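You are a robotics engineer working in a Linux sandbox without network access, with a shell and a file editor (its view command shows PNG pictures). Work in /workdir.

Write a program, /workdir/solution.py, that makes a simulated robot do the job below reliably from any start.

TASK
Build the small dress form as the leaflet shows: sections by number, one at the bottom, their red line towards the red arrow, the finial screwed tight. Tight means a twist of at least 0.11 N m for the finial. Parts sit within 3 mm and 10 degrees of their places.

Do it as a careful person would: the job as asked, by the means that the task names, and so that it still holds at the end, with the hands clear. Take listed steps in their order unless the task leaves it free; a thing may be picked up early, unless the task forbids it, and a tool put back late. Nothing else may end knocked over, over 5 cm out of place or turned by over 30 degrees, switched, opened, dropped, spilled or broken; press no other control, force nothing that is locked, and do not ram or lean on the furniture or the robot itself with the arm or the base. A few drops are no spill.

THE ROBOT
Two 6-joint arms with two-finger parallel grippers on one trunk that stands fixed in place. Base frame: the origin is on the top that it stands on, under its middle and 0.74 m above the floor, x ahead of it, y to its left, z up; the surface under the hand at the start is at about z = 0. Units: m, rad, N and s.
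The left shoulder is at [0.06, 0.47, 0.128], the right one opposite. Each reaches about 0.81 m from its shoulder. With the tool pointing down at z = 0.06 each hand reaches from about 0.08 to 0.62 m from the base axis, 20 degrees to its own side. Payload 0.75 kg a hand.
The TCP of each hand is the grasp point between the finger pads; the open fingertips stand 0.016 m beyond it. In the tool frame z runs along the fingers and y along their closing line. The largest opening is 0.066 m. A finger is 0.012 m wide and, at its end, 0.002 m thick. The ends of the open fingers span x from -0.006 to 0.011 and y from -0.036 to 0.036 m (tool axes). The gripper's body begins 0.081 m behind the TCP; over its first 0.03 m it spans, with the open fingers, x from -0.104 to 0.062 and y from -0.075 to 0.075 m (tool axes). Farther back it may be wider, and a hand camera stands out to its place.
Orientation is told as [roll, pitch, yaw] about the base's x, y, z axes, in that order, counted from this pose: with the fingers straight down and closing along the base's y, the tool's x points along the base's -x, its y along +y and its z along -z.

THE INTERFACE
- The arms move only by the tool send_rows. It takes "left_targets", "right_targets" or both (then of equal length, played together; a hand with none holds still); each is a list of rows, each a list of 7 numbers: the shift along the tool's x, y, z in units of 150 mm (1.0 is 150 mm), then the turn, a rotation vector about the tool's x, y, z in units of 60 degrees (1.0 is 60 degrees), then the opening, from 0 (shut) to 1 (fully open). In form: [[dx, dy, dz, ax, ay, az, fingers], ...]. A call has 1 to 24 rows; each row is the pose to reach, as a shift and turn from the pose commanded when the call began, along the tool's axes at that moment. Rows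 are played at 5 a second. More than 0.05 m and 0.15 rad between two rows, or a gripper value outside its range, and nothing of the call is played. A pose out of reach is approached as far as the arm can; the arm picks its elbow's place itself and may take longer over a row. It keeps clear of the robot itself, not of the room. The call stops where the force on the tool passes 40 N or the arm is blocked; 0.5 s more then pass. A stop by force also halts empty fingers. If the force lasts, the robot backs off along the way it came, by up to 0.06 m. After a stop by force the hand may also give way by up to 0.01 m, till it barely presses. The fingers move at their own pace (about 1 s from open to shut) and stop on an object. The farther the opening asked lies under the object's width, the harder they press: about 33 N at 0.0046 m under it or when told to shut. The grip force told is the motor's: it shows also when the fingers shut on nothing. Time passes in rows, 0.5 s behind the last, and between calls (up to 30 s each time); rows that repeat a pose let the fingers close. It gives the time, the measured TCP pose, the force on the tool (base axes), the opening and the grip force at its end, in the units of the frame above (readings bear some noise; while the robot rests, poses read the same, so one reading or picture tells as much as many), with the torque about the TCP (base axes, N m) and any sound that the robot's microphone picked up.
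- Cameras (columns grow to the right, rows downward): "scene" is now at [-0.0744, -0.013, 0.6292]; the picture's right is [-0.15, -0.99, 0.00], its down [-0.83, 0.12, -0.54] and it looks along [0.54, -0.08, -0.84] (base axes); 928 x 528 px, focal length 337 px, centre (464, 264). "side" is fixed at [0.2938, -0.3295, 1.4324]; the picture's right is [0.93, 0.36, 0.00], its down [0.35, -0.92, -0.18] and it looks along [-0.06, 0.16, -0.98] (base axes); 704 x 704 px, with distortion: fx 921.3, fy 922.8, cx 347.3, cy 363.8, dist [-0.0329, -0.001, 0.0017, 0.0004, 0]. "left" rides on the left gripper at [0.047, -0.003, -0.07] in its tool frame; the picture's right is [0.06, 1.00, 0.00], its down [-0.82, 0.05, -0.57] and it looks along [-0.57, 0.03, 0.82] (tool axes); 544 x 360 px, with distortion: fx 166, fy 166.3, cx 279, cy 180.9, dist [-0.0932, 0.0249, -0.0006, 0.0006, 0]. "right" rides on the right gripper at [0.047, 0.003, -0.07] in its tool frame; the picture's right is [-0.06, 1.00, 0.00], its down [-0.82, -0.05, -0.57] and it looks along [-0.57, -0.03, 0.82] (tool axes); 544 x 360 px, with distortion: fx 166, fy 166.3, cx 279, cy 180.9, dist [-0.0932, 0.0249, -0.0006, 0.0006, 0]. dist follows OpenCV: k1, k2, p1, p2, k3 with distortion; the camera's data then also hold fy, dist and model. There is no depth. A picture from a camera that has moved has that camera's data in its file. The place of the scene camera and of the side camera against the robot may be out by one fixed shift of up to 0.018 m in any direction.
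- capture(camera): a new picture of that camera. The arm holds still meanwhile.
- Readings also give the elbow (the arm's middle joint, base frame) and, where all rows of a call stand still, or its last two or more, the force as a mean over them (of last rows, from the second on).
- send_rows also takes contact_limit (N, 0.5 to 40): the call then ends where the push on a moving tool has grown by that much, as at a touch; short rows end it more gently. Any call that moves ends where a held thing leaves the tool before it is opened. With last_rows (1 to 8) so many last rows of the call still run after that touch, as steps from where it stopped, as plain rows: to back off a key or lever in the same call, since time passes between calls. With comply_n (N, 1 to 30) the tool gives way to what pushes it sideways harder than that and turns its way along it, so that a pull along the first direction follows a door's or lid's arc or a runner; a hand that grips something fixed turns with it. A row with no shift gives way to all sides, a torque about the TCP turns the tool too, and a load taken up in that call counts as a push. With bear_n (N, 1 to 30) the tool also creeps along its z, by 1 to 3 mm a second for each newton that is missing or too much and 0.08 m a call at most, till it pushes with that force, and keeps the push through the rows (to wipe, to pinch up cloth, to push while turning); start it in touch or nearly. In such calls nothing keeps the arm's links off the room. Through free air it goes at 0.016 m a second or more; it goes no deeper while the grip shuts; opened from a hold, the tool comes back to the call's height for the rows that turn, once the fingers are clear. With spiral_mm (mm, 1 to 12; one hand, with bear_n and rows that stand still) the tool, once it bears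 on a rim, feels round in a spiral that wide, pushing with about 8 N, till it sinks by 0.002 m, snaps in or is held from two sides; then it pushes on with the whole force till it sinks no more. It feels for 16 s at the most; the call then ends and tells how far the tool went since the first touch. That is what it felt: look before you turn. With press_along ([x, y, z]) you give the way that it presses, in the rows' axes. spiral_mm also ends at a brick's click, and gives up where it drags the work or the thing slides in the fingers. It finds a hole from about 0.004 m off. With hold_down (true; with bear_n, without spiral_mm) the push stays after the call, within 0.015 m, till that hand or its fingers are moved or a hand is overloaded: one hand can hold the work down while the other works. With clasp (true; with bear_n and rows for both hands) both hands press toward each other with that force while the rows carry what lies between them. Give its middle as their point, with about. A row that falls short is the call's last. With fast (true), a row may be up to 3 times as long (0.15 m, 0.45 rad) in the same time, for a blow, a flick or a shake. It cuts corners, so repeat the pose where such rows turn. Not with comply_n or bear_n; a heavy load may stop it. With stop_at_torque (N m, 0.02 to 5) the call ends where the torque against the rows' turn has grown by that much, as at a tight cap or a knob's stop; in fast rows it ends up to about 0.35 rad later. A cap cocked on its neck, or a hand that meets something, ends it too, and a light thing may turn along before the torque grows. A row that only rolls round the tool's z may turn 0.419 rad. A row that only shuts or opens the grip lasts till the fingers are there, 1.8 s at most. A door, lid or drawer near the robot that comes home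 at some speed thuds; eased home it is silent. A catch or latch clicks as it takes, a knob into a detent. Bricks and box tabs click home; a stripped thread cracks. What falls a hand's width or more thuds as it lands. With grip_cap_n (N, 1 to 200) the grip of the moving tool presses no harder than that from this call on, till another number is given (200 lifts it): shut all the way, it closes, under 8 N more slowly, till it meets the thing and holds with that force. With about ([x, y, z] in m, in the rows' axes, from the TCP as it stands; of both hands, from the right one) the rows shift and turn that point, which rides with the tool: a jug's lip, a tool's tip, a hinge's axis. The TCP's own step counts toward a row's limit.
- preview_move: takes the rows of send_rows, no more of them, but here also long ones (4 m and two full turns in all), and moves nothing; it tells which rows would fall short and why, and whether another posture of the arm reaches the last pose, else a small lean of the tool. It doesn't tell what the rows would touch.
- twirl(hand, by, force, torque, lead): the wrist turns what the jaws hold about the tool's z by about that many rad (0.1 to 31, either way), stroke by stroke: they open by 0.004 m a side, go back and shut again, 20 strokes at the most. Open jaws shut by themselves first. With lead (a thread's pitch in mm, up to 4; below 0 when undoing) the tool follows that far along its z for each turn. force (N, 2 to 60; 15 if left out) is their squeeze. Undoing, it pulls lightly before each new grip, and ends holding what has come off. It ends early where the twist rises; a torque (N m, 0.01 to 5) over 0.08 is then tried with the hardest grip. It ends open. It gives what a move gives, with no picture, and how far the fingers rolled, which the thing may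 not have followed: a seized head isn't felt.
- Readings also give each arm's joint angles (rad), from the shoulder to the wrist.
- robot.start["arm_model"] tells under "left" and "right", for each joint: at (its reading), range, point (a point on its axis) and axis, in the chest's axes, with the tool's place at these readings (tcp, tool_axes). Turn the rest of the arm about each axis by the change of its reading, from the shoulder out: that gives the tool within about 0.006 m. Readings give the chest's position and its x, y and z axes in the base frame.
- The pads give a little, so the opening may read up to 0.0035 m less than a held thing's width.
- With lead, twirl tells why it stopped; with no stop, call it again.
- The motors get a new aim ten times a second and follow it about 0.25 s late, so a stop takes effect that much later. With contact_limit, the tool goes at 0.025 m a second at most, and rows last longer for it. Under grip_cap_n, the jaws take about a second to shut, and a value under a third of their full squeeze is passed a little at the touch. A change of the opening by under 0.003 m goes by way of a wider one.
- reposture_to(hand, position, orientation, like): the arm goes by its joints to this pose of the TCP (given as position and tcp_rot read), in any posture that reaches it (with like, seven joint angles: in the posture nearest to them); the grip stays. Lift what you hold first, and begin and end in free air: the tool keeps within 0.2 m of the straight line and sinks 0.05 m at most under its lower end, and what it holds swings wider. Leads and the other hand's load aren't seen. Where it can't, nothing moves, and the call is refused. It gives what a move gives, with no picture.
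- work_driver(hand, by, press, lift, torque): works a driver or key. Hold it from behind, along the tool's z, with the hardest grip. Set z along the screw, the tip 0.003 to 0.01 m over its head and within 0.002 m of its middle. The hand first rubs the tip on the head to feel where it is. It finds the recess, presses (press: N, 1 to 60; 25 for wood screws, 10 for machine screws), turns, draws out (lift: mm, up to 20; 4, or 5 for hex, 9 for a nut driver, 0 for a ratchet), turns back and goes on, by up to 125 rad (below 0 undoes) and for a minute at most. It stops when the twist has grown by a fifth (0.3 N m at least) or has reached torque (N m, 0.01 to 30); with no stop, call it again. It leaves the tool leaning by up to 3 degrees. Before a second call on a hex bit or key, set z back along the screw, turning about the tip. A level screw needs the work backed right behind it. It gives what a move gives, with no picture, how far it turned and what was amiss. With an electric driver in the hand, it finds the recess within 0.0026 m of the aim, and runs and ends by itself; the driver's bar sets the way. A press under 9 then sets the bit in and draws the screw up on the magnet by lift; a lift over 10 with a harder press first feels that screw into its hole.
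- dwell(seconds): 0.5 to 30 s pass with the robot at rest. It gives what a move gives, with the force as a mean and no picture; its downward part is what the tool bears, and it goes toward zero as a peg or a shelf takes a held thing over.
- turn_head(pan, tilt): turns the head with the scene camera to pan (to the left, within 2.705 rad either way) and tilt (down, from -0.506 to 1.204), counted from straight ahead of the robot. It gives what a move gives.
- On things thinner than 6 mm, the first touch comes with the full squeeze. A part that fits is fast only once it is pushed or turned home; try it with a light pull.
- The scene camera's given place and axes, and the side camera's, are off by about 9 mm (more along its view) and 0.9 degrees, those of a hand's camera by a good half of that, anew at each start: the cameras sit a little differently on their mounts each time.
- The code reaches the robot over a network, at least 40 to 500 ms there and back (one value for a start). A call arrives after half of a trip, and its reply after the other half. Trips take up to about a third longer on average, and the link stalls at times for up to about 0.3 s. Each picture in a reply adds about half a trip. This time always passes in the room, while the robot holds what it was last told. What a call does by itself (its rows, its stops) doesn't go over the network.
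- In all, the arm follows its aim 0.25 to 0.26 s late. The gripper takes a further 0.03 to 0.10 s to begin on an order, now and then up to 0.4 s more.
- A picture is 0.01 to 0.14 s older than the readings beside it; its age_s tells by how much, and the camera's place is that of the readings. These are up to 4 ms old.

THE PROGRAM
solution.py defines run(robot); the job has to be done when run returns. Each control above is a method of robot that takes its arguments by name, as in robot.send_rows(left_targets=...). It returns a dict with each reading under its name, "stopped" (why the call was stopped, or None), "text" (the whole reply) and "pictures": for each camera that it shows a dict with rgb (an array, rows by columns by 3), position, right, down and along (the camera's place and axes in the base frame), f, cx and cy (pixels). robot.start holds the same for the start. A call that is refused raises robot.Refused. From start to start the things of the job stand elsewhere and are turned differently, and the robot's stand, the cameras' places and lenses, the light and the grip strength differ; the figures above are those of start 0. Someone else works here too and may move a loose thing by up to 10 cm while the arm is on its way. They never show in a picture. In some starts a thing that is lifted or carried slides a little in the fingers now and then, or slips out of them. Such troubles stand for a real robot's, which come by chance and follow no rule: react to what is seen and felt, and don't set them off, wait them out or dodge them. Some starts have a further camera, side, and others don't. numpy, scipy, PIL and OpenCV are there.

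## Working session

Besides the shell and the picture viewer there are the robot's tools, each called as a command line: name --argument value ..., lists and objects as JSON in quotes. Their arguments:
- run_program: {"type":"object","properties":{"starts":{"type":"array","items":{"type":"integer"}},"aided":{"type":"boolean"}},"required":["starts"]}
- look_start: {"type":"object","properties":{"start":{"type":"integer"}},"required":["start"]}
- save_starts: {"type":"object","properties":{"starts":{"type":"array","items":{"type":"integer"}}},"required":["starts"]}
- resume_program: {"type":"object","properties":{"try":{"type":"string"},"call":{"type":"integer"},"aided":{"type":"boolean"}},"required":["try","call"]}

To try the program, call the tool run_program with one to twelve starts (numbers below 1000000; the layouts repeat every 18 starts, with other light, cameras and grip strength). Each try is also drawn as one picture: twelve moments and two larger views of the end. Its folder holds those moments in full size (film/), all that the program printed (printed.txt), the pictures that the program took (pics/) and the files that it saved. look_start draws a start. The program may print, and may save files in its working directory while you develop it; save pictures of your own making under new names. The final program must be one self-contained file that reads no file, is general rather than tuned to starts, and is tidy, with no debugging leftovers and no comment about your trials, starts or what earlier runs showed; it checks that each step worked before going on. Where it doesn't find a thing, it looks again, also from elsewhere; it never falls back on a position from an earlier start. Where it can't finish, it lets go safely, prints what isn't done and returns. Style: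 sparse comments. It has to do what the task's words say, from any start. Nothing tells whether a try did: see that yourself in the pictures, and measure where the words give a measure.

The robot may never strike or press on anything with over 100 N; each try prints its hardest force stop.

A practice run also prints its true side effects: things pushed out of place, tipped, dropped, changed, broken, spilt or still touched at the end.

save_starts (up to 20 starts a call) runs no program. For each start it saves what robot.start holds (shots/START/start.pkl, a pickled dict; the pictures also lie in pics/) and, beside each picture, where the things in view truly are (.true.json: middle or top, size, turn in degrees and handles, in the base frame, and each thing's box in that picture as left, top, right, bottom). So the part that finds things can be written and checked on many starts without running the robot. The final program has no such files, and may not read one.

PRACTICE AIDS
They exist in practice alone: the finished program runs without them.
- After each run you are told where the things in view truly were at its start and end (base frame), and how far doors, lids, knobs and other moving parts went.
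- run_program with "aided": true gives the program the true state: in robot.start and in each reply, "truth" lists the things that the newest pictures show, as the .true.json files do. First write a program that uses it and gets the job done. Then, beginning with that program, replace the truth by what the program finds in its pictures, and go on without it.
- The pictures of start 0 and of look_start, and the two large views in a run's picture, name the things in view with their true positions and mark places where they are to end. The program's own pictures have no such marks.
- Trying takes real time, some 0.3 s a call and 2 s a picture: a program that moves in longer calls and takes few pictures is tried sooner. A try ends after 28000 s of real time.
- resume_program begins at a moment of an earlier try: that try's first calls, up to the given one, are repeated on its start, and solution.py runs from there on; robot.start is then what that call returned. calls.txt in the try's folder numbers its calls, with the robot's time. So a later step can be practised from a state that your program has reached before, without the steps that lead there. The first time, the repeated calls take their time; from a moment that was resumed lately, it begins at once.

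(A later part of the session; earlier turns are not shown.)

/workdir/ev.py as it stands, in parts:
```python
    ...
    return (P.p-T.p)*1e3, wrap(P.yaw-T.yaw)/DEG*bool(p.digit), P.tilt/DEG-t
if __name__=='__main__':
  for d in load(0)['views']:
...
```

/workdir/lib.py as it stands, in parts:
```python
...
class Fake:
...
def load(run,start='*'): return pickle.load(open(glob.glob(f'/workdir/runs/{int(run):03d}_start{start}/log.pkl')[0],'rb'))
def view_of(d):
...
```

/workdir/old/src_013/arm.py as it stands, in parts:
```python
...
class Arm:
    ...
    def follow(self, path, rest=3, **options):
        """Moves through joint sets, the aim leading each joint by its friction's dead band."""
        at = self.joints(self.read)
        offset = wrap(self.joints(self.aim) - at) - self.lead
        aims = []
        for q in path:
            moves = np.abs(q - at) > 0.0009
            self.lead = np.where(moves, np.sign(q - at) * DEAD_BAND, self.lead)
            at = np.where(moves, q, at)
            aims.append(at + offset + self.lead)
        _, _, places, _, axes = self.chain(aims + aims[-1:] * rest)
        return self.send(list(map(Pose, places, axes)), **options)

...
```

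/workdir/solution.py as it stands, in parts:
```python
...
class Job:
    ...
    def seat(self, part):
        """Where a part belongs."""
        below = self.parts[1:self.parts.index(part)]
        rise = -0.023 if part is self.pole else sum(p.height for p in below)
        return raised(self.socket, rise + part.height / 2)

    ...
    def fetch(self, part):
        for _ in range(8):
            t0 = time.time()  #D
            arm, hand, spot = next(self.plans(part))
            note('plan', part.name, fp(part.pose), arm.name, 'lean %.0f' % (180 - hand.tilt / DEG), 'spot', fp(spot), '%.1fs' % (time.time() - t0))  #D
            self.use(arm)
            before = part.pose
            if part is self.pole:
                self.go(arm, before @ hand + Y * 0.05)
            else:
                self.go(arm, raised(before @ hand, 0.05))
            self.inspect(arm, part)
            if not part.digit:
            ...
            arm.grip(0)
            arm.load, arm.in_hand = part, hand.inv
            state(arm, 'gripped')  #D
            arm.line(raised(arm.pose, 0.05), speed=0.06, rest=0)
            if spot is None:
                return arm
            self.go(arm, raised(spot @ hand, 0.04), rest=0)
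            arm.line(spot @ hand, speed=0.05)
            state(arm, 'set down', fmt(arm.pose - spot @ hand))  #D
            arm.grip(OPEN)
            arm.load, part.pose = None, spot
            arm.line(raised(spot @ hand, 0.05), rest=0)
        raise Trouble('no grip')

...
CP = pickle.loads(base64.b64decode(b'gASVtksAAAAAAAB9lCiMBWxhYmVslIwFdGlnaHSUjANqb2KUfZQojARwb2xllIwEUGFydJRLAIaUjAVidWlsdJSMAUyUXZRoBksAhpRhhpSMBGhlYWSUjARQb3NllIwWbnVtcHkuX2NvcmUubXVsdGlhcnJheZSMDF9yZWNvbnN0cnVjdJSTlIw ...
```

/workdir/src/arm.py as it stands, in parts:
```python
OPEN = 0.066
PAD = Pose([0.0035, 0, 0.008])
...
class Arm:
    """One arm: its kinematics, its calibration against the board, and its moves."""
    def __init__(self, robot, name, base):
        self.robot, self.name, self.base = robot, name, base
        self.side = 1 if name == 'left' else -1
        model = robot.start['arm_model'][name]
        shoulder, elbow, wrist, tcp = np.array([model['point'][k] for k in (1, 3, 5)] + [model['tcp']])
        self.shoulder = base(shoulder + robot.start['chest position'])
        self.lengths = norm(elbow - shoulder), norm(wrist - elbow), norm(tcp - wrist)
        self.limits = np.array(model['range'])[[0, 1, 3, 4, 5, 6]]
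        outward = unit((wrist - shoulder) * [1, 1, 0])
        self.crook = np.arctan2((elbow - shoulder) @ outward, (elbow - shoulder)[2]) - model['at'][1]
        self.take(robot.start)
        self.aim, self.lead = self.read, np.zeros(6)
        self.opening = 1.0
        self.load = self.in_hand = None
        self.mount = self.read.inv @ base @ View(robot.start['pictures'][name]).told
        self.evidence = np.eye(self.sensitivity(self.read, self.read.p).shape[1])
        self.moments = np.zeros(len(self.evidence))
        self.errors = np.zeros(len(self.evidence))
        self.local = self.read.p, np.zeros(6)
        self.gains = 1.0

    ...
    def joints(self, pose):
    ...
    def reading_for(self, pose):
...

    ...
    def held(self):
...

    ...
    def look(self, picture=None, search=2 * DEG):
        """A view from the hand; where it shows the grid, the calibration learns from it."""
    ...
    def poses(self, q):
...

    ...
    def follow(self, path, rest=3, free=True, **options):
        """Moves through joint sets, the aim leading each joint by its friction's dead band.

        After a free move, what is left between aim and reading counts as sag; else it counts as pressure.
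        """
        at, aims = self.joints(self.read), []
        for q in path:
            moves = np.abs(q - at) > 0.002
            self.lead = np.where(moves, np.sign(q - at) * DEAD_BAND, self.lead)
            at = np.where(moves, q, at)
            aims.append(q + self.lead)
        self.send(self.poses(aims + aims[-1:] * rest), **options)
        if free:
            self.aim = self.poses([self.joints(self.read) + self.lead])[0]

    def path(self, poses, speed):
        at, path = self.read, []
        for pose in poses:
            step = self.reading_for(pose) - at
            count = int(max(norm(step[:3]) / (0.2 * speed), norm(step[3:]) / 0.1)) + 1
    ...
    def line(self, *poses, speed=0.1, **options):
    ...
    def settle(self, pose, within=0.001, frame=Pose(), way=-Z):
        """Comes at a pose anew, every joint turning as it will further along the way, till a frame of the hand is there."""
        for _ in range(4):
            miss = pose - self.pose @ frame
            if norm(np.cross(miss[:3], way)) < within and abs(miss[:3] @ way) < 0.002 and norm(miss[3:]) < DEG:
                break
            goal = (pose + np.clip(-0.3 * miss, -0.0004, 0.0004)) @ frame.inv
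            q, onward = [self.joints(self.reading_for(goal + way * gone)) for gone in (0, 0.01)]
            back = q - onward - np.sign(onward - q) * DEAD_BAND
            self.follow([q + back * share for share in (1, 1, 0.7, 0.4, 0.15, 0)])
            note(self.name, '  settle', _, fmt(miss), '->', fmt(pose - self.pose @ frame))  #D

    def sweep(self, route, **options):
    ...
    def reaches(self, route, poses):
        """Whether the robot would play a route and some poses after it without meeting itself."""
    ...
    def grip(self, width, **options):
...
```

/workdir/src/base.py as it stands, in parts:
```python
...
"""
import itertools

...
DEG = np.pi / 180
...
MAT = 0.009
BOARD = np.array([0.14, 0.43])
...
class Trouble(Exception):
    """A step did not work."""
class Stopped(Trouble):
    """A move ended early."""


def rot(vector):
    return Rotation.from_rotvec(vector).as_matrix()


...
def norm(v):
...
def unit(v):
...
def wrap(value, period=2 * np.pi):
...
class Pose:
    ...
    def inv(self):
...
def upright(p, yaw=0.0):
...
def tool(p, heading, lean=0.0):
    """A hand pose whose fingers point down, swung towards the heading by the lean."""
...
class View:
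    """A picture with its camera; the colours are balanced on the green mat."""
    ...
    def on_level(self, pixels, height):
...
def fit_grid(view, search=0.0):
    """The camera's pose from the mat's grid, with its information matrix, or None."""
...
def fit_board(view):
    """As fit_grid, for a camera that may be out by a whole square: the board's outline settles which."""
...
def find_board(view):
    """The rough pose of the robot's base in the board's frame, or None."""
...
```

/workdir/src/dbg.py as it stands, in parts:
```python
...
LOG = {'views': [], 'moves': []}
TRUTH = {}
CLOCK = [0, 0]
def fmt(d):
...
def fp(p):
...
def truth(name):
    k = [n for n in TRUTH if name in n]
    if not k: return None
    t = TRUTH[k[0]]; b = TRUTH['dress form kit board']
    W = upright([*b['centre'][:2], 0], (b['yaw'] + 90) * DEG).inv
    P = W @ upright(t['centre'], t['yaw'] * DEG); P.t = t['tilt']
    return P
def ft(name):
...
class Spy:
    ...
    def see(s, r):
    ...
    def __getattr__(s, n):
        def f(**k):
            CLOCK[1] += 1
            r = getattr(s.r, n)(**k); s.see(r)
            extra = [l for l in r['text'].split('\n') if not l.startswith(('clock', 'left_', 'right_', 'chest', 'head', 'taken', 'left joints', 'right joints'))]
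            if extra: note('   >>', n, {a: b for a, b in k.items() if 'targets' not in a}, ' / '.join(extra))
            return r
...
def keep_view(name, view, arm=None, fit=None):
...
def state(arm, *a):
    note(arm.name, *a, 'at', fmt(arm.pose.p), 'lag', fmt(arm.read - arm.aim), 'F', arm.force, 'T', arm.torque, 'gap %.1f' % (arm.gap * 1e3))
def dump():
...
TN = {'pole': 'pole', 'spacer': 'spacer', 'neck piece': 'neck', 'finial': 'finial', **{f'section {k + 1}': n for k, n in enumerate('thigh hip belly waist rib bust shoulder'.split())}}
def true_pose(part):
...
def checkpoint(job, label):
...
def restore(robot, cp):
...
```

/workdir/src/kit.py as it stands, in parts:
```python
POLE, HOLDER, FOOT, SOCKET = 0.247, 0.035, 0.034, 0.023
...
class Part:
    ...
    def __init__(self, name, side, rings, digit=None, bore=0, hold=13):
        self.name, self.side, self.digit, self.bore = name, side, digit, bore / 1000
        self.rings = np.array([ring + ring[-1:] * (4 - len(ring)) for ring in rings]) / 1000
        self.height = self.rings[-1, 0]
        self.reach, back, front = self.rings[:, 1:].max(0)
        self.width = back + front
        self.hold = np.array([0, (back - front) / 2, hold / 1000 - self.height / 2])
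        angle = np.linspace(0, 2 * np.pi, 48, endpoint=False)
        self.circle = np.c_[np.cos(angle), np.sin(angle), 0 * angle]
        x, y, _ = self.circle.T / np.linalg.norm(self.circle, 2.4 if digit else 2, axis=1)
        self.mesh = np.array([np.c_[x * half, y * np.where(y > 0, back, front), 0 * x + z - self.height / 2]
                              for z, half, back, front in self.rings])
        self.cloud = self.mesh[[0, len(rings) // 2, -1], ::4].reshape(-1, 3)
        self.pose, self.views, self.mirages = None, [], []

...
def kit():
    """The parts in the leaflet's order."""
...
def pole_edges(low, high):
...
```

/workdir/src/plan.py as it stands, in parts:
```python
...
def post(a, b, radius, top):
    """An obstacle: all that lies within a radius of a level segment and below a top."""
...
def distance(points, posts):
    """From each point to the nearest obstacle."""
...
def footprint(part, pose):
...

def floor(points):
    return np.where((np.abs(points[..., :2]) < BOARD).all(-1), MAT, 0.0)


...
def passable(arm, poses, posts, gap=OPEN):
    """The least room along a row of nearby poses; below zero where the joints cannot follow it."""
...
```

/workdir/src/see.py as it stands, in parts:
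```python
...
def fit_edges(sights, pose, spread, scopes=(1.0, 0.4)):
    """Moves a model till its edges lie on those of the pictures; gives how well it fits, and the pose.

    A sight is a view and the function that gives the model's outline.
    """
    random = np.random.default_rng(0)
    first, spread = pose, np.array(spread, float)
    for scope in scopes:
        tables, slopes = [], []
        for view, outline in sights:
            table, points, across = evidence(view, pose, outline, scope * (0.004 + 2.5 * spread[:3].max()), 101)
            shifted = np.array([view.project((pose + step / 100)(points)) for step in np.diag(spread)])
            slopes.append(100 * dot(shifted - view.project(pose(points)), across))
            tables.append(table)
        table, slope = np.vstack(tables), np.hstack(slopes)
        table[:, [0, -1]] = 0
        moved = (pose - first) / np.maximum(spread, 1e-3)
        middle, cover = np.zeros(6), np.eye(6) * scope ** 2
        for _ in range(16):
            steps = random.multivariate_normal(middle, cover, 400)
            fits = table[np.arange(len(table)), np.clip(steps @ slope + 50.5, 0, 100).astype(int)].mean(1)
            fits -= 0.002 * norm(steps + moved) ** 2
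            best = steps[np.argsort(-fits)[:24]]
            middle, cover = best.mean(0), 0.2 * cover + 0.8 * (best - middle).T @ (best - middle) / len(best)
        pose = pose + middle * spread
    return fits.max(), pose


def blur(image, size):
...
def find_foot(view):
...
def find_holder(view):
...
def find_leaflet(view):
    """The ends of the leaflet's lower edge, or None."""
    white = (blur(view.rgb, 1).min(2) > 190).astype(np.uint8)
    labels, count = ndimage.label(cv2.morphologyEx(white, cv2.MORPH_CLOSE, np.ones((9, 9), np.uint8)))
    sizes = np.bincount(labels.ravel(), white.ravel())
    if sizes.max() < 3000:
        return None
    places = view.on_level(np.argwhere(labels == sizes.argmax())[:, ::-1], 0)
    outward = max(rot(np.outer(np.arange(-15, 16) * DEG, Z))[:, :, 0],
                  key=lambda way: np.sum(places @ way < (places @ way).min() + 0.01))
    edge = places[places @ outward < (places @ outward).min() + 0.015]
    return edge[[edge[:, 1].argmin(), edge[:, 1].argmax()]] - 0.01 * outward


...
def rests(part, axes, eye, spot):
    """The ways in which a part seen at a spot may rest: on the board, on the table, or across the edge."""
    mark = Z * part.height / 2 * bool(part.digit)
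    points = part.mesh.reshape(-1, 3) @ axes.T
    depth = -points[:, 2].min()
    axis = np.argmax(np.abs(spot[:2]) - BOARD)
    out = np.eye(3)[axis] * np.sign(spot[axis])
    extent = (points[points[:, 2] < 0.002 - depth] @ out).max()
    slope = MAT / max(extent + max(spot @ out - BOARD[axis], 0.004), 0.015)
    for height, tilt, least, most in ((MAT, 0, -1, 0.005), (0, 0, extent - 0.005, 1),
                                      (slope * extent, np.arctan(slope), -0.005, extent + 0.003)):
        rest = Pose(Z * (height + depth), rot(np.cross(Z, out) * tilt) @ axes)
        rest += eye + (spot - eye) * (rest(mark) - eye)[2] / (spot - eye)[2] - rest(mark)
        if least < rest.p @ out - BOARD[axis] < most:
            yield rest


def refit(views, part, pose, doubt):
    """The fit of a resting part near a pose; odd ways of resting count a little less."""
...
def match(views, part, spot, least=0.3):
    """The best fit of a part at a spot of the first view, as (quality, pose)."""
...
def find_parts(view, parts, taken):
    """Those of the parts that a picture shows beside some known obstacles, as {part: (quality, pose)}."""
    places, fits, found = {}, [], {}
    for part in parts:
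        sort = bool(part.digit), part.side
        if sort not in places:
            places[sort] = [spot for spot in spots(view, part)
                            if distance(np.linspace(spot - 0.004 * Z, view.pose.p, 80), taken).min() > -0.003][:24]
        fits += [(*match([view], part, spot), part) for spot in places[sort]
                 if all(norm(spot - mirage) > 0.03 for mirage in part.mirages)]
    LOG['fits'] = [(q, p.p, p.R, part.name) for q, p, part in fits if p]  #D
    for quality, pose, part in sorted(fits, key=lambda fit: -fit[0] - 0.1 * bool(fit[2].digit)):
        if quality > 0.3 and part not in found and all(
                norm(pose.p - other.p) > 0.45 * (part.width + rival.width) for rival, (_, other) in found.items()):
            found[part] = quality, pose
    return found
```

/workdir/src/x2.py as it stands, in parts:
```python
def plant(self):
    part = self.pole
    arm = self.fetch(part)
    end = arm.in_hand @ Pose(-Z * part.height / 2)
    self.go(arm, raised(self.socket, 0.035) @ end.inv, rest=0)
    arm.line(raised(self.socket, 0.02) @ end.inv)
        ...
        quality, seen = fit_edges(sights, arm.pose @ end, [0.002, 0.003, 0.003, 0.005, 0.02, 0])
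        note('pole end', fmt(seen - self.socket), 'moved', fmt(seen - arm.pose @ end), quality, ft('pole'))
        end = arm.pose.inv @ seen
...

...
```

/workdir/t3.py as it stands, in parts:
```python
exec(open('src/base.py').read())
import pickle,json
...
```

```bash
cd /workdir && cat > t7.py <<'E'
from lib import *
L={d['start']:d for d in load(0)['views'] if d['name']=='scene'}
for s in (8,9,18,20,22,24):
    view=view_of(L[s]);T=truth('leaflet')
    white = (blur(view.rgb, 1).min(2) > 190).astype(np.uint8)
    labels, count = ndimage.label(cv2.morphologyEx(white, cv2.MORPH_CLOSE, np.ones((9, 9), np.uint8)))
    sizes = np.bincount(labels.ravel(), white.ravel())
    print(T.inv(view.on_level(np.argwhere(labels == sizes.argmax())[:, ::-1], .265))[:,1].max())
E
python3 t7.py
cat > src/job.py <<'E'
LEANS = 42, 48, 56
STROKE = 50 * DEG
PITCH = 0.001
TIGHT = 0.12


def grasp(part, turn, lean):
    """A hand pose in the part's frame, from angles in degrees."""
    return tool(part.hold, turn * DEG, lean * DEG) @ PAD.inv


def raised(pose, rise):
    return pose + Z * rise


def alike(part, pose, before):
    """The pose of a part; a round one is turned about its axis to lie as near as it can to an earlier pose."""
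    axis = pose.R[:, 2] * (np.sign(pose.R[:, 2] @ before.R[:, 2]) if part.bore else 1)
    normal = np.cross(before.R[:, 2], axis)
    swing = rot(unit(normal) * np.arctan2(norm(normal), before.R[:, 2] @ axis))
    return pose if part.digit else Pose(pose.p, swing @ before.R)


class Bench:
    """What stands where, and how the arms get about in it."""

    def __init__(self, robot):
        self.robot = robot
        self.parts = kit()
        self.pole, self.finial = self.parts[0], self.parts[-1]
        self.arms, self.built, self.leaflet = [], [], []
        self.base = self.head = self.pan = self.socket = self.holder = None

    def seat(self, part):
        """Where a part belongs."""
        below = self.parts[1:self.parts.index(part)]
        return raised(self.socket, part.height / 2 + (-SOCKET if part is self.pole else sum(p.height for p in below)))

    def posts(self, without=()):
        found = [post(self.base.p - 0.1 * X, self.base.p - 0.04 * X, 0.05, 0.5), *self.leaflet]
        if self.socket:
            mouth = self.socket.p
            found += [post(mouth, mouth, 0.068, mouth[2] - 0.02), post(mouth, mouth, 0.022, mouth[2])]
        if self.holder:
            found.append(post(self.holder.p, self.holder.p, 0.022, MAT + HOLDER))
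        return found + [footprint(part, part.pose) for part in self.parts if part.pose and part not in without]

    def route(self, arm, pose):
        others = [post(other.shoulder, other.pose.p, 0.08, 0.7) for other in self.arms if other is not arm]
        return route(arm, pose, self.posts() + others)

    def go(self, arm, pose, **options):
        arm.sweep(self.route(arm, pose), **options)

    def park(self, but=None):
        for arm in self.arms:
            home = tool((arm.shoulder + [0.24, 0.03 * arm.side, 0]) * [1, 1, 0] + 0.22 * Z, -arm.side * 45 * DEG)
            if arm is not but and norm(arm.pose.p - home.p) > 0.05:
                self.go(arm, home, rest=0)

    def scene(self, pan=0.0):
        turned, self.pan = pan != self.pan, pan
        if turned:
            self.robot.turn_head(pan=pan, tilt=1.1)
        view = View(self.robot.capture(camera='scene')['pictures']['scene'])
        self.base = self.base or find_board(view)
        if self.base:
            view.pose = (self.head or self.base) @ view.told
            fit = fit_board(view) if turned or not self.head else fit_grid(view)
            if fit:
                view.pose, self.head = fit[0], fit[0] @ view.told.inv
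        keep_view('scene', view)  #D
        return view

    def find_fixtures(self):
        for pan in 0.0, 0.7, -0.7:
            view = self.scene(pan)
            if self.head:
                self.socket, self.holder = find_foot(view) or self.socket, find_holder(view) or self.holder
            if self.socket and self.holder:
                self.pole.pose, self.pole.views = raised(self.holder, POLE / 2), [view]
                return view

    def begin(self):
        self.find_fixtures()
        if not self.head:
            raise Trouble('the board is not to be seen')
        self.arms = [Arm(self.robot, name, self.base) for name in ('left', 'right')]
        for arm in self.arms:
            arm.look(self.robot.start['pictures'][arm.name], search=6 * DEG)
        self.leaflet = slope([BOARD[0] + 0.03, -0.35, 0], [BOARD[0] + 0.03, 0.35, 0])
        self.park()
        view = self.find_fixtures()
        if not view:
            raise Trouble('the foot or the pole is not to be seen')
        edge = find_leaflet(view)
        if edge is not None:
            self.leaflet = slope(*edge)
        note('socket', fp(self.socket), 'holder', fp(self.holder), 'leaflet', edge is not None and [fmt(e) for e in edge])  #D
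        self.survey(view)
        for arm in self.arms[::-1]:
            self.park(but=arm)
            self.calibrate(arm)

    def calibrate(self, arm):
        for x, y, z, heading, lean in ((-0.03, 0.32, 0.13, -70, 0), (-0.05, 0.3, 0.13, 90, 0), (-0.03, 0.3, 0.13, 180, 0),
                                       (-0.07, 0.2, 0.12, 90, 45), (-0.07, 0.03, 0.12, 90, 45), (-0.06, 0.03, 0.28, 90, 48)):
            pose = tool([x, y * arm.side, z], -arm.side * heading * DEG, lean * DEG)
            if passable(arm, [pose], self.posts()) > 0.02:
                self.go(arm, pose)
                arm.look(search=6 * DEG)

    def survey(self, view):
        """Finds the loose parts that are not, or no longer, where they were thought to be."""
        loose = [part for part in self.parts[1:] if part not in self.built]
        unsure = [part for part in loose if not part.pose or refit([view], part, part.pose, 0.002)[0] < 0.42]
        for part, (quality, pose) in find_parts(view, unsure, self.posts(unsure)).items():
            note('survey', part.name, '%.2f' % quality, fe(part, pose))  #D
            if quality > (0.42 if part.digit else 0.5):
                part.pose, part.views = pose, [view]

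    def lookouts(self):
        """Views from ever more places."""
        self.park()
        for pan in 0.0, 0.7, -0.7:
            yield self.scene(pan)
        for arm in self.arms:
            for x, y in (0.06, 0.5), (0.08, 0.32), (0.06, 0.14), (-0.15, 0.14), (-0.08, 0.34):
                pose = tool([x, y * arm.side, 0.16], -arm.side * 90 * DEG, -10 * DEG)
                if passable(arm, [pose], self.posts()) > 0.02:
                    self.go(arm, pose)
                    yield arm.look()
            yield self.scene()
            self.park()

    def search(self, part):
        for view in self.lookouts():
            self.survey(view)
            if part.pose:
                return
        raise Lost(f'the {part.name} is not to be found')

    def inspect(self, arm, part):
        """Has a close look at a part; its pose is None if it is not there."""
        view, before = arm.look(), part.pose
        LOG['views'][-1]['what'] = ('inspect', part.name)  #D
        part.views = part.views[:1] + part.views[1:][-1:] + [view]
        if part is self.pole:
            _, self.holder = fit_edges([(v, holder_edges) for v in part.views], self.holder, [0.002, 0.002, 0, 0, 0, 0])
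            part.pose = raised(self.holder, POLE / 2)
            return
        joint, pose = match(part.views, part, before(part.mark))
        quality, close = refit([view], part, pose or before, 0.002)
        note('inspect', part.name, '%.2f %.2f' % (joint, quality), fe(part, pose), 'own', fe(part, close))  #D
        if pose and quality > 0.35 and norm(close.p - pose.p) < 0.004:
            part.pose = alike(part, pose, before)
        else:
            part.pose = None
            part.mirages.append(before.p)


class Job(Bench):
    def fitting_grasp(self, arm, part):
        """The turn and lean with which an arm can bring a part to its seat, or None."""
        seat = self.seat(part)
        turn = 180 * (seat.inv(arm.shoulder)[0] > 0)
        if part in (self.pole, self.finial):
            return turn, 54
        rise = self.socket.p[2] - SOCKET + POLE + 0.05 - seat.p[2]
        for lean in LEANS:
            hand = seat @ grasp(part, turn, lean)
            if passable(arm, [raised(hand, r) for r in np.linspace(0, rise, 6)], self.posts(self.parts[1:])) > 0.012:
                return turn, lean

    def can_pick(self, arm, part, hand, room=0.003):
        return passable(arm, [hand, raised(hand, 0.025), raised(hand, 0.05)], self.posts([part])) > room

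    def free_spots(self, arm, part, axes):
        """Poses in which the part would rest on the board, turned about the vertical from some axes."""
        posts, height = self.posts([part]), MAT - (part.cloud @ axes[2]).min()
        spots = [Pose([x, y * arm.side, height], rot(Z * turn * DEG) @ axes) for x in np.arange(-0.09, 0.1, 0.03)
                 for y in np.arange(-0.06, 0.37, 0.03) for turn in range(-180, 180, 20)]
        best = Pose(self.socket.p + Y * arm.side * 0.15, axes)
        spots.sort(key=lambda spot: norm((spot - best) * [1, 1, 0, 0, 0, 0.12]))
        return (spot for spot in spots if distance(spot(part.cloud), posts).min() > 0.015)

    def grasps(self, arm, part, leans):
        """The grasps with which an arm can lift a part where it lies, as (turn, hand pose in the part's frame)."""
        sideways = np.arctan2(part.pose.R[2, 1], part.pose.R[2, 0]) / DEG
        turns = ((0, 180) if part.digit else range(0, 360, 90) if part is self.pole else
                 (sideways, sideways + 180) if part.pose.tilt > 10 * DEG else range(0, 360, 15))
        for lean in leans:
            hands = [(turn, grasp(part, turn, lean)) for turn in turns]
            for turn, hand in sorted(hands, key=lambda h: norm(arm.joints(part.pose @ h[1])[[3, 5]])):
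                if self.can_pick(arm, part, part.pose @ hand):
                    yield turn, hand

    def plans(self, part):
        """Ways to take a part up, as (arm, hand pose in the part's frame, where to set it down first or None)."""
        arms = sorted(self.arms, key=lambda arm: norm(arm.shoulder - part.pose.p))
        for arm in arms:
            fitting = self.fitting_grasp(arm, part)
            if not fitting:
                continue
            if part.pose.tilt < 4 * DEG:
                yield from ((arm, hand, None) for turn, hand in self.grasps(arm, part, [lean for lean in (fitting[1], 56)])
                            if turn == fitting[0] or not part.digit)
            spots = (spot for spot in self.free_spots(arm, part, self.socket.R)
                     if self.can_pick(arm, part, spot @ grasp(part, *fitting), 0.01))
            spots = list(itertools.islice(spots, 12))
            for turn, hand in self.grasps(arm, part, (0, 15, -15, 30, -34, 45, -45, 56)):
                swivel = upright(0 * Z, 0 if part.digit else (fitting[0] - turn) * DEG)
                spot = next((spot for spot in spots if self.can_pick(arm, part, spot @ swivel @ hand)), None)
                if spot:
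                    yield arm, hand, spot @ swivel
        lying = part.pose.tilt > 0.8
        for arm in arms:
            for turn, hand in self.grasps(arm, part, (90, -90, 70, -70, 110, -110) if lying else (0, 15, -15, 30, -34, 45)):
                spot = self.resting_spot(arm, part, hand)
                if spot:
                    yield arm, hand, spot

    def resting_spot(self, arm, part, hand):
        """Where a hand can lay a part down: upright if the hand holds it from above, else on its side."""
        axes = upright(0 * Z, -arm.side * 90 * DEG - np.arctan2(-hand.R[0, 1], hand.R[1, 1])).R
        if hand.tilt < 118 * DEG or part is self.pole:
            axes = rot(unit(np.cross(Z, axes @ hand.R[:, 2])) * np.pi / 2) @ axes
        return next((spot for spot in self.free_spots(arm, part, axes) if self.can_pick(arm, part, spot @ hand)), None)

    def fetch(self, part):
        """Takes a part up as it must be held at the pole, setting it down to grip it anew where needed."""
        for _ in range(8):
            if not part.pose:
                self.search(part)
            before = part.pose
            for arm, hand, spot in itertools.islice(self.plans(part), 40):
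                self.park(but=arm)
                target = before @ hand
                way = unit(target.R[:, 2] * [1, 1, 0]) if part is self.pole else -Z
                with contextlib.suppress(Trouble):
                    route = self.route(arm, target + way * -0.05)
                    if arm.reaches(route, [target, target + 0.006 * unit(arm.shoulder - target.p), target]):
                        break
                note('rejected', arm.name, 'lean %.0f' % (180 - hand.tilt / DEG))  #D
            else:
                raise Lost(f'no hand can get at the {part.name}')
            note('plan', part.name, fp(part.pose), arm.name, 'lean %.0f' % (180 - hand.tilt / DEG), 'spot', fp(spot))  #D
            arm.sweep(route)
            self.inspect(arm, part)
            if (part.pose and norm((part.pose - before) * [1, 1, 1, 0.06, 0.06, 0.06]) < 0.012
                    and self.can_pick(arm, part, part.pose @ hand, 0)):
                self.pick(arm, part, hand, way)
                if not spot:
                    return arm
                self.set_down(arm, spot)
        raise Trouble(f'the {part.name} could not be gripped')

    def pick(self, arm, part, hand, way):
        target = part.pose @ hand
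        arm.line(target + way * -0.028, speed=0.06)
        arm.settle(target + way * -0.028, 0.002 if part.digit else 0.004, way=way)
        arm.line(target, speed=0.04, free=False)
        if (target.p - arm.pose.p) @ way > 0.006:
            state(arm, 'blocked', fmt(target - arm.pose))  #D
            raise Trouble(f'the fingers do not get round the {part.name}')
        arm.settle(target, 0.002, way=way)
        arm.grip(0, grip_cap_n=GRIP)
        miss = (target.p - arm.pose.p) @ target.R
        arm.load, arm.in_hand, part.pose = part, hand.inv + miss * [1, 0, 1], None
        note('gripped %.1f' % (arm.gap * 1e3), fmt(miss), fe(part, arm.held))  #D
        if not arm.holding:
            raise Trouble(f'the grip on the {part.name} failed')
        arm.line(raised(arm.pose, 0.05), speed=0.06, rest=0)

    def let_go(self, arm, pose):
        arm.grip(OPEN)
        arm.load.pose, arm.load.views, arm.load = pose, [], None

    def set_down(self, arm, spot):
        target = spot @ arm.in_hand.inv
        self.go(arm, raised(target, 0.035), rest=1)
        arm.line(raised(target, -0.003), speed=0.04, free=False)
        note('set down', fmt(arm.held - spot), fe(arm.load, arm.held))  #D
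        self.let_go(arm, spot)
        arm.line(raised(target, 0.05), rest=0)

    def face(self, arm, part):
        """Counts the turn of a held part that has no front from the side on which the arm stands."""
        turn = np.arctan2(-arm.in_hand.R[1, 0], arm.in_hand.R[1, 1])
        arm.in_hand = arm.in_hand @ upright(0 * Z, turn - self.fitting_grasp(arm, part)[0] * DEG)

    def plant(self, arm):
        end = arm.in_hand @ Pose(-Z * POLE / 2)
        self.go(arm, raised(self.socket, 0.035) @ end.inv, rest=0)
        for x, y in FEELS:
            arm.line(raised(self.socket, 0.02) @ end.inv)
            own, scene = arm.look(), self.scene()
            sights = [(own, pole_edges(0, 0.045)), (scene, pole_edges(0.003, 0.045)), (scene, pole_edges(0.08, 0.245))]
            quality, seen = fit_edges(sights, arm.pose @ end, [0.002, 0.004, 0.004, 0.005, 0.03, 0])
            note('pole end', fmt(seen - self.socket), 'moved', fmt(seen - arm.pose @ end), '%.2f' % quality, fe(self.pole, seen @ Pose(Z * POLE / 2)))  #D
            end = arm.pose.inv @ seen
            arm.in_hand = end @ Pose(Z * POLE / 2)
            mouth = self.socket + np.array([x, y, 0]) * 0.0012
            arm.line(raised(mouth, 0.005) @ end.inv, speed=0.03)
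            arm.settle(raised(mouth, 0.004), 0.0008, end)
            arm.line(raised(mouth, -0.008) @ end.inv, speed=0.015, free=False)
            state(arm, 'probe', fmt(arm.pose @ end - self.socket))  #D
            if (arm.pose @ end - self.socket)[2] < -0.003:
                arm.line(raised(mouth, -SOCKET - 0.005) @ end.inv, speed=0.02, free=False)
                state(arm, 'push', fmt(arm.pose @ end - self.socket))  #D
                if (arm.pose @ end - self.socket)[2] < 0.006 - SOCKET:
                    return
        raise Trouble('the pole does not go into the foot')

    def find_tip(self, views):
        """The pole's upper end; the pole has some play in the foot."""
        foot, top = raised(self.socket, -SOCKET), self.built[-1]
        low = 0.04 if top is self.pole else self.seat(top).p[2] + top.height / 2 + 0.002 - foot.p[2]
        if low > POLE - 0.02:
            return np.r_[top.pose.p[:2], foot.p[2] + POLE]
        quality, pose = fit_edges([(view, pole_edges(low, POLE - 0.002)) for view in views], foot, [0, 0, 0, 0.02, 0.02, 0])
        T = truth('pole')  #D
        if T: note('tip %.2f' % quality, fmt(pose(Z * POLE) - self.socket.p), 'err', fmt(pose(Z * POLE) - (2 * T.p - [-0.05, 0, 0.02])))  #D
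        return pose(Z * POLE)

    def check_hold(self, arm):
        """Measures how a part sits in the fingers; gives the scene camera's view."""
        part, views = arm.load, [arm.look(), self.scene()]
        LOG['views'][-1]['what'] = LOG['views'][-2]['what'] = ('above', part.name); LOG['views'][-1]['held'] = arm.held.p, arm.held.R  #D
        quality, seen = fit_edges([(view, part.outline) for view in views], arm.held, [0.0015, 0.003, 0.003, 0.06, 0.02, 0.03])
        seen = alike(part, seen, arm.held)
        note('in hand %.2f' % quality, fmt(seen - arm.held), 'err', fe(part, seen), 'gap %.1f' % (arm.gap * 1e3))  #D
        if not arm.holding or quality < 0.2 or seen.tilt > 12 * DEG:
            raise Trouble(f'the {part.name} has slipped')
        arm.in_hand = arm.pose.inv @ seen
        return views[1]

    def thread(self, arm, part, depth):
        """Sets a part over the pole's tip and lowers it by some depth."""
        seat = self.seat(part)
        over = Pose([*seat.p[:2], self.socket.p[2] - SOCKET + POLE + part.height / 2], seat.R)
        at = lambda rise: raised(over, rise) @ arm.in_hand.inv
        self.go(arm, at(0.012 + part.width / 2))
        for x, y in FEELS:
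            view = self.check_hold(arm)
            over.p[:2] = self.find_tip(self.pole.views + [view])[:2] + np.array([x, y]) * 0.002
            self.pole.views = []
            arm.line(at(0.014), at(0.006), speed=0.05)
            arm.settle(raised(over, 0.005), 0.0008 if part is self.finial else 0.0013, arm.in_hand)
            arm.line(at(-0.012), speed=0.02, free=False)
            note('probe', fmt(arm.held - over), arm.force, fe(part, arm.held))  #D
            if depth > 0.01 and (arm.held - over)[2] < -0.005:
                arm.line(at(-depth - 0.006), speed=0.03, free=False)
                note('probe', fmt(arm.held - over), arm.force, fe(part, arm.held))  #D
            if (arm.held - over)[2] < -depth:
                return
            arm.line(at(0.012 + part.width / 2), speed=0.05)
        raise Trouble(f'the {part.name} does not go onto the pole')

    def stack(self, arm, part):
        self.thread(arm, part, 0.022 if part.height > 0.02 else 0.005)
        seat = self.seat(part)
        arm.line(raised(seat, 0.007) @ arm.in_hand.inv, speed=0.06, free=False)
        note('low', fmt(arm.held - seat), arm.force, fe(part, arm.held))  #D
        if (arm.held - seat)[2] > 0.02:
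            raise Trouble(f'the {part.name} sticks on the pole')
        arm.settle(raised(seat, 0.005), 0.001, arm.in_hand)
        arm.line(raised(seat, -0.003) @ arm.in_hand.inv, speed=0.02, free=False)
        note('seated', fmt(arm.held - seat), arm.force, fe(part, arm.held))  #D

    def back_off(self, arm):
        arm.line(arm.pose + (0.015 * Z - 0.075 * unit(arm.pose.R[:, 2] * [1, 1, 0])), rest=0)

    def seated(self, arm, part):
        """Looks at the form with a hand's camera and the scene camera: whether the part is in its place."""
        seat = self.seat(part)
        heading = (seat @ grasp(part, *self.fitting_grasp(arm, part))).yaw + np.pi
        self.go(arm, tool(upright(self.socket.p, heading)([-0.08, 0, 0.24]), heading, 36 * DEG))
        own = arm.look()
        self.park()
        scene = self.scene()
        LOG['views'][-1]['what'] = LOG['views'][-2]['what'] = ('placed', part.name)  #D
        self.pole.views = [own, scene]
        if part is self.pole:
            seat = raised(self.socket, -SOCKET)
            quality, pose = fit_edges([(view, pole_edges(0.04, POLE)) for view in (own, scene)], seat, [0, 0, 0, 0.02, 0.02, 0])
        else:
            quality, pose = fit_edges([(view, part.outline) for view in (own, scene)], seat, [0.002, 0.002, 0.002, 0, 0, 0.1])
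        miss = alike(part, pose, seat) - seat
        note('PLACED', part.name, '%.2f' % quality, fmt(miss), 'true', fe(part, self.seat(part), -1), 'pole', ft('pole'))  #D
        part.pose = self.seat(part) + miss
        good = quality > 0.2 and abs(miss[2]) < 0.004 and abs(miss[5]) < 10 * DEG
        if good:
            self.built.append(part)
        else:
            part.pose = None
        self.survey(scene)
        return good

    def recover(self):
        """Frees the hands: what they hold is laid on the board."""
        for arm in self.arms:
            at_pole = norm((arm.pose.p - self.socket.p)[:2]) < 0.03
            if arm.holding:
                top = self.socket.p[2] + (POLE if self.built else 0.03) * at_pole
                arm.line(raised(arm.pose, max(top - arm.held(arm.load.cloud)[:, 2].min(), 0.01)), speed=0.06)
                spot = self.resting_spot(arm, arm.load, arm.in_hand.inv)
                if not spot:
                    raise Lost(f'there is no room to lay the {arm.load.name} down')
                self.set_down(arm, spot)
                continue
            if arm.load:
                self.let_go(arm, None)
            if at_pole:
                self.back_off(arm)
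            elif arm.pose.p[2] < 0.1:
                arm.line(raised(arm.pose, 0.05))
        self.park()

    def fit(self, part):
        for _ in range(5):
            try:
                checkpoint(self, part.name)  #D
                arm = self.fetch(part)
                if not part.digit:
                    self.face(arm, part)
                if part is self.pole:
                    self.plant(arm)
                elif part is self.finial:
                    self.screw(arm)
                else:
                    self.stack(arm, part)
                self.let_go(arm, self.seat(part))
                self.back_off(arm)
                if self.seated(arm, part):
                    return
            except Lost:
                raise
            except Trouble as trouble:
                print(f'Trying again: {trouble}.')
                note('TROUBLE', ft(TN[part.name]))  #D
                self.recover()
        raise Trouble(f'the {part.name} could not be fitted')

    def screw(self, arm):
        part = self.finial
        self.thread(arm, part, 0.003)
        checkpoint(self, 'threaded')  #D
        self.tighten(arm)

    def tighten(self, arm):
        part, seat = self.finial, self.seat(self.finial)
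        way = self.socket.p - arm.shoulder
        middle = np.arctan2(way[1], way[0])
        rise = 0.007
        trim = {1: np.zeros(3), -1: np.zeros(3)}
        at = lambda share: tool(seat(part.hold) + Z * rise, middle + share * STROKE, 54 * DEG) @ PAD.inv

        def swing(end, **options):
            shares = np.linspace(-end, end, 15)[1:]
            arm.follow([arm.joints(arm.reading_for(at(s) + (trim[1] * (1 + s) + trim[-1] * (1 - s)) / 2)) for s in shares],
                       rest=0, free=False, **options)
            trim[end] = np.clip(trim[end] + 0.5 * (at(end).p - arm.pose.p), -0.006, 0.006)

        arm.grip(0.042)
        arm.line(at(0), at(-0.5), at(-1))
        for count in range(26):
            swing(1)
            b = fmt(arm.pose.p - at(1).p)  #D
            arm.grip(0, grip_cap_n=20)
            rise = max(rise - PITCH * STROKE / np.pi, 0.001)
            try:
                swing(-1, stop_at_torque=TIGHT)
            except Stopped:
                arm.grip(0.04)
                note('stopped at', fmt(arm.pose - at(1)))  #D
                arm.line(at(-1))
                trim = {1: np.zeros(3), -1: np.zeros(3)}
            note('stroke', count, b, fmt(arm.pose.p - at(-1).p), '%.2f' % arm.torque[2], ft('finial'), ft('pole'), ft('foot'))  #D
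            arm.grip(0.04)
            if count == 18: checkpoint(self, 'late')  #D


def main(robot):
    if CP: job = restore(robot, CP)  #D
    else: job = Job(robot); job.begin()  #D
    for part in job.parts:
        if part not in job.built:
            job.fit(part)
    note('END', *[p.name[:2] + fe(p, job.seat(p), -1) for p in job.parts], ft('foot'))  #D
E
python3 - <<'E'
s=open('src/job.py').read()
s=s.replace("TIGHT = 0.12\n","TIGHT = 0.12\nGRIP = 200\nFEELS = (0, 0), (0, 0), (1, 0), (-1, 0), (0, 1), (0, -1)\n")
open('src/job.py','w').write(s)
s=open('src/base.py').read()
s=s.replace("import itertools","import contextlib\nimport itertools").replace('''    """A move ended early."""
''','''    """A move ended early."""


class Lost(Trouble):
    """Trying again would not help."""
''')
open('src/base.py','w').write(s)
s=open('src/kit.py').read()
s=s.replace("        angle = np.linspace(0, 2","        self.mark = Z * self.height / 2 * bool(digit)\n        angle = np.linspace(0, 2",1)
open('src/kit.py','w').write(s)
s=open('src/see.py').read()
s=s.replace("    mark = Z * part.height / 2 * bool(part.digit)\n","").replace("(rest(mark) - eye)[2] / (spot - eye)[2] - rest(mark)","(rest(part.mark) - eye)[2] / (spot - eye)[2] - rest(part.mark)")
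s=s.replace("if all(norm(spot - mirage) > 0.03 for mirage in part.mirages)]","if sum(norm(spot - mirage) < 0.03 for mirage in part.mirages) < 2]")
s=s.replace("    return edge[[edge[:, 1].argmin(), edge[:, 1].argmax()]] - 0.01 * outward","    ends = edge[[edge[:, 1].argmin(), edge[:, 1].argmax()]] - 0.01 * outward\n    return ends if 0.38 < norm(ends[1] - ends[0]) < 0.48 else None")
s=s.replace("scope * (0.004 + 2.5 * spread[:3].max()), 101)","scope * (0.004 + 2.5 * max(*spread[:3], 0.002)), 101)")
open('src/see.py','w').write(s)
s=open('src/plan.py').read()
s=s.replace('''def floor(points):''','''def slope(right, left):
    """The leaflet as obstacles, from the ends of its lower edge."""
    along = unit(np.subtract(left, right))
    back = np.cross(along, Z)
    return [post(right + 0.02 * along + back * depth, left - 0.02 * along + back * depth, 0.03, top)
            for depth, top in zip(np.linspace(0.03, 0.13, 6), np.minimum(np.arange(1, 7) * 0.054, 0.27))]


def floor(points):''')
open('src/plan.py','w').write(s)
s=open('src/arm.py').read()
s=s.replace('''        if free:
            self.aim = self.poses([self.joints(self.read) + self.lead])[0]
''','''        if free:
            self.relax()

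    def relax(self):
        """In free air, what is left between aim and reading is sag, and later moves keep it."""
        self.aim = self.poses([self.joints(self.read) + self.lead])[0]
''').replace('''its friction's dead band.

        After a free move, what is left between aim and reading counts as sag; else it counts as pressure.
        """''','''its friction's dead band."""''').replace('''        for _ in range(4):
            miss = pose - self.pose @ frame''','''        self.relax()
        for _ in range(4):
            miss = pose - self.pose @ frame''').replace("abs(miss[:3] @ way) < 0.002 and","abs(miss[:3] @ way) < 0.0025 and")
open('src/arm.py','w').write(s)
s=open('src/dbg.py').read()
s+='''
def fe(part, pose, sign=1):
    T = truth(TN[part.name])
    if pose is None: return 'None'
    if T is None: return fp(pose) if sign > 0 else ''
    d = pose(part.hold * Y) - T.p
    return '<%.1f %.1f %.1f%s t%.0f/%d>' % (*(d * 1e3 * sign), ' y%.0f' % (sign * wrap(pose.yaw - T.yaw) / DEG) if part.digit else '', pose.tilt / DEG, T.t)
'''
s=s.replace("'left joints', 'right joints'))]","'left joints', 'right joints')) and 'would reach' not in l]")
open('src/dbg.py','w').write(s)
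E
cat > dry.py <<'E'
# offline planner test: real first scene picture (arms may hide parts -> truth fills in), perfect arm
from lib import *
import lib
def truths(s):
    T={}
    for f in glob.glob(f'/workdir/shots/{s}/**/*.true.json',recursive=True)+glob.glob(f'/workdir/shots/{s+18}/**/*.true.json',recursive=True):
        j=json.load(open(f)); j=j if isinstance(j,list) else j.get('things',j)
        for t in j: T[t['name']]=t
    return T
def send(self,aims,**o):
    for a,b in zip([self.aim]+aims,aims):
        d=a-b
        assert norm(d[:3])<0.05 and norm(d[3:])<0.15,(d,)
    self.aim=self.read=aims[-1]; CLOCK[0]+=len(aims)*.2+.8; CLOCK[1]+=1
    self.gap=self.opening*OPEN or CUR[0].width-.001
CUR=[None];OUT=[]
def note(*a):
    if a[0]=='plan': OUT.append('%s:%s%s%s'%(a[1][0]+a[1][-1],a[3][0],a[4][5:],'' if a[6]=='None' else '>'))
    if 'route' in a[0]: OUT.append('(sf%.0f)'%(a[1]*1e3))
    if a[0] in('rejected','TROUBLE'): OUT.append(a[0])
def make(s):
    TRUTH.clear();TRUTH.update(truths(s%18));CLOCK[:]=0,0
    f=Fake(s);j=Job(f);j.base=base=Pose([*-np.array(TRUTH['dress form kit board']['centre'][:2]),0])
    j.socket, j.holder = upright([-0.05, 0, 0.043], -90 * DEG), upright([0.07, 0.16, MAT])
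    T=truth('leaflet'); j.leaflet=slope(T([.21,-.0965,0]),T([-.21,-.0965,0]))
    j.arms=[Arm(f,n,base) for n in('left','right')]
    for p in j.parts:
        p.pose=true_pose(p)
        t=truth(TN[p.name]).t*DEG
        if t>0:
            out=X*np.sign(p.pose.p[0]) if abs(p.pose.p[0])-.14>abs(p.pose.p[1])-.43 else Y*np.sign(p.pose.p[1])
            p.pose=Pose(p.pose.p,rot(np.cross(Z,out)*t)@p.pose.R)
    return j
def patch():
    Arm.send=send; lib.DEAD_BAND*=0; lib.note=note; lib.checkpoint=lambda *a:0
    Arm.look=lambda *a,**k:None; Arm.reaches=lambda *a:True; Job.scene=lambda *a:None; Job.inspect=Job.survey=lambda *a:None
    lib.fit_edges=lambda s,p,*a,**k:(1,p); LOG['views']+=[{},{}]
if __name__=='__main__':
  patch()
  for s in map(int,sys.argv[1:]):
    j=make(s); OUT.clear(); t0=time.time()
    if os.environ.get('MOVE'):
        rng=np.random.default_rng(s)
        for p in j.parts[1:]:
            for _ in range(50):
                P=p.pose+np.r_[rng.uniform(-.07,.07,2),0,0,0,rng.uniform(-3,3)]; c=P(p.cloud); fl=floor(c)
                if p.pose.tilt<.01 and fl.min()==fl.max() and distance(c,j.posts([p])+[post(a.shoulder,a.shoulder,.11,1) for a in j.arms]).min()>.008: P.p[2]=fl[0]+p.height/2; p.pose=P; break
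    try:
        j.park()
        for a in j.arms[::-1]: j.park(a); j.calibrate(a)
        for p in j.parts: CUR[0]=p; w=fp(p.pose); j.fit(p)
    except Trouble as e: OUT.append(str(e)+w)
    print(s,' '.join(OUT),'%.0fs cpu %.0f'%(CLOCK[0],time.time()-t0))
E
export OMP_NUM_THREADS=1; python3 dry.py $(seq 0 8) > /tmp/o1 2>&1 & python3 dry.py $(seq 9 17) >/tmp/o2 2>&1; wait; cat /tmp/o1 /tmp/o2
```

```text
0.0522148712339679
0.06793406864438517
0.05455409854333049
0.05411676548638655
0.0530533740427494
0.054070958633411936
0 pe:l54 sr:r56 s1:r0> s1:r56 s2:l0> s2:l56 s3:r56 s4:l0> s4:l42 s5:r0> s5:r42 s6:l0> s6:l42 s7:r42 ne:l42 fl:r54 825s cpu 10
1 pe:l54 sr:r56> sr:r56 s1:r0> s1:r56 s2:l0> s2:l56 s3:r56 s4:l42 s5:r0> s5:r42 s6:l0> s6:l42 s7:r42 ne:l42 fl:r54 842s cpu 12
2 pe:l54 sr:r56 s1:r56 s2:l0> s2:l56 s3:r56 s4:l42 s5:r42 s6:l0> s6:l42 s7:r42 ne:l42 fl:r56> fl:r54 794s cpu 10
3 pe:l54 sr:r56 s1:r56 s2:l0> s2:l56 s3:r0> s3:r56 s4:l0> s4:l42 s5:r42 s6:l42 s7:r42 ne:l42 fl:r45> fl:r54 813s cpu 10
4 pe:l54 sr:r56 s1:r56 s2:l56 s3:r56 s4:l42 s5:r42 s6:l42 s7:r42 ne:l42 fl:r56> fl:r54 745s cpu 8
5 pe:l54 sr:r56 s1:r0> s1:r56 s2:l0> s2:l56 s3:r0> s3:r56 s4:l0> s4:l42 s5:r42 s6:l42 s7:r42 ne:l42 fl:r54 804s cpu 10
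6 pe:l54 sr:r56> sr:r56 s1:r0> s1:r56 s2:l0> s2:l56 s3:r56 s4:l0> s4:l42 s5:r0> s5:r42 s6:l0> s6:l42 s7:r0> s7:r42 ne:l42 fl:r45> fl:r54 922s cpu 13
7 pe:l54 sr:r56 s1:r0> s1:r56 s2:l0> s2:l56 s3:r56 s4:l42 s5:r42 s6:l42 s7:r0> s7:r42 ne:l42 fl:r54 805s cpu 9
8 pe:l54 sr:r56 s1:r0> s1:r56 s2:l0> s2:l56 s3:r0> s3:r56 s4:l42 s5:r42 s6:l42 s7:r42 ne:l42 fl:r54 797s cpu 9
9 pe:l54 sr:r56 s1:r56 s2:l56 s3:r0> s3:r56 s4:l42 s5:r0> s5:r42 s6:l0> s6:l42 s7:r42 ne:l42 fl:r54 798s cpu 9
10 pe:l54 sr:r45> sr:r56 s1:r0> s1:r56 s2:l56 s3:r0> s3:r56 s4:l42 s5:r42 s6:l42 s7:r42 ne:l42 fl:r54 793s cpu 10
11 pe:l54 sr:r56 s1:r56 s2:l0> s2:l56 s3:r0> s3:r56 s4:l42 s5:r42 s6:l42 s7:r42 ne:l42 fl:r54 777s cpu 9
Trying again: the finial could not be gripped.
Trying again: the finial could not be gripped.
Trying again: the finial could not be gripped.
Trying again: the finial could not be gripped.
Trying again: the finial could not be gripped.
12 pe:l54 sr:r56 s1:r56 s2:l0> s2:l56 s3:r56 s4:l0> s4:l42 s5:r42 s6:l42 s7:r0> s7:r42 ne:l42 fl:r90> fl:r90> fl:r90> fl:r90> fl:r90> fl:r90> fl:r90> fl:r90> TROUBLE fl:r90> fl:r90> fl:r90> fl:r90> fl:r90> fl:r90> fl:r90> fl:r90> TROUBLE fl:r90> fl:r90> fl:r90> fl:r90> fl:r90> fl:r90> fl:r90> fl:r90> TROUBLE fl:r90> fl:r90> fl:r90> fl:r90> fl:r90> fl:r90> fl:r90> fl:r90> TROUBLE fl:r90> fl:r90> fl:r90> fl:r90> fl:r90> fl:r90> fl:r90> fl:r90> TROUBLE the finial could not be fitted[159.0 -363.0 14.0] yaw 90.0 tilt 90.0 1153s cpu 39
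13 pe:l54 sr:r56 s1:r0> s1:r56 s2:l56 s3:r0> s3:r56 s4:l56 s5:r42 s6:l42 s7:r0> s7:r42 ne:l42 fl:r54 805s cpu 9
14 pe:l54 sr:r56 s1:r56 s2:l0> s2:l56 s3:r0> s3:r56 s4:l42 s5:r42 s6:l42 s7:r42 ne:l42 fl:r54 792s cpu 9
15 pe:l54 sr:r56 s1:r0> s1:r56 s2:l0> s2:l56 s3:r56 s4:l56 s5:r42 s6:l42 s7:r42 ne:l42 fl:r54 779s cpu 9
16 pe:l54 sr:r56 s1:r56 s2:l56 s3:r56 s4:l42 s5:r42 s6:l42 s7:r42 ne:l0> ne:l42 fl:r54 746s cpu 8
17 pe:l54 sr:r56 s1:r56 s2:l0> s2:l56 s3:r0> s3:r56 s4:l42 s5:r42 s6:l42 s7:r0> s7:r42 ne:l42 fl:r54 807s cpu 9
```

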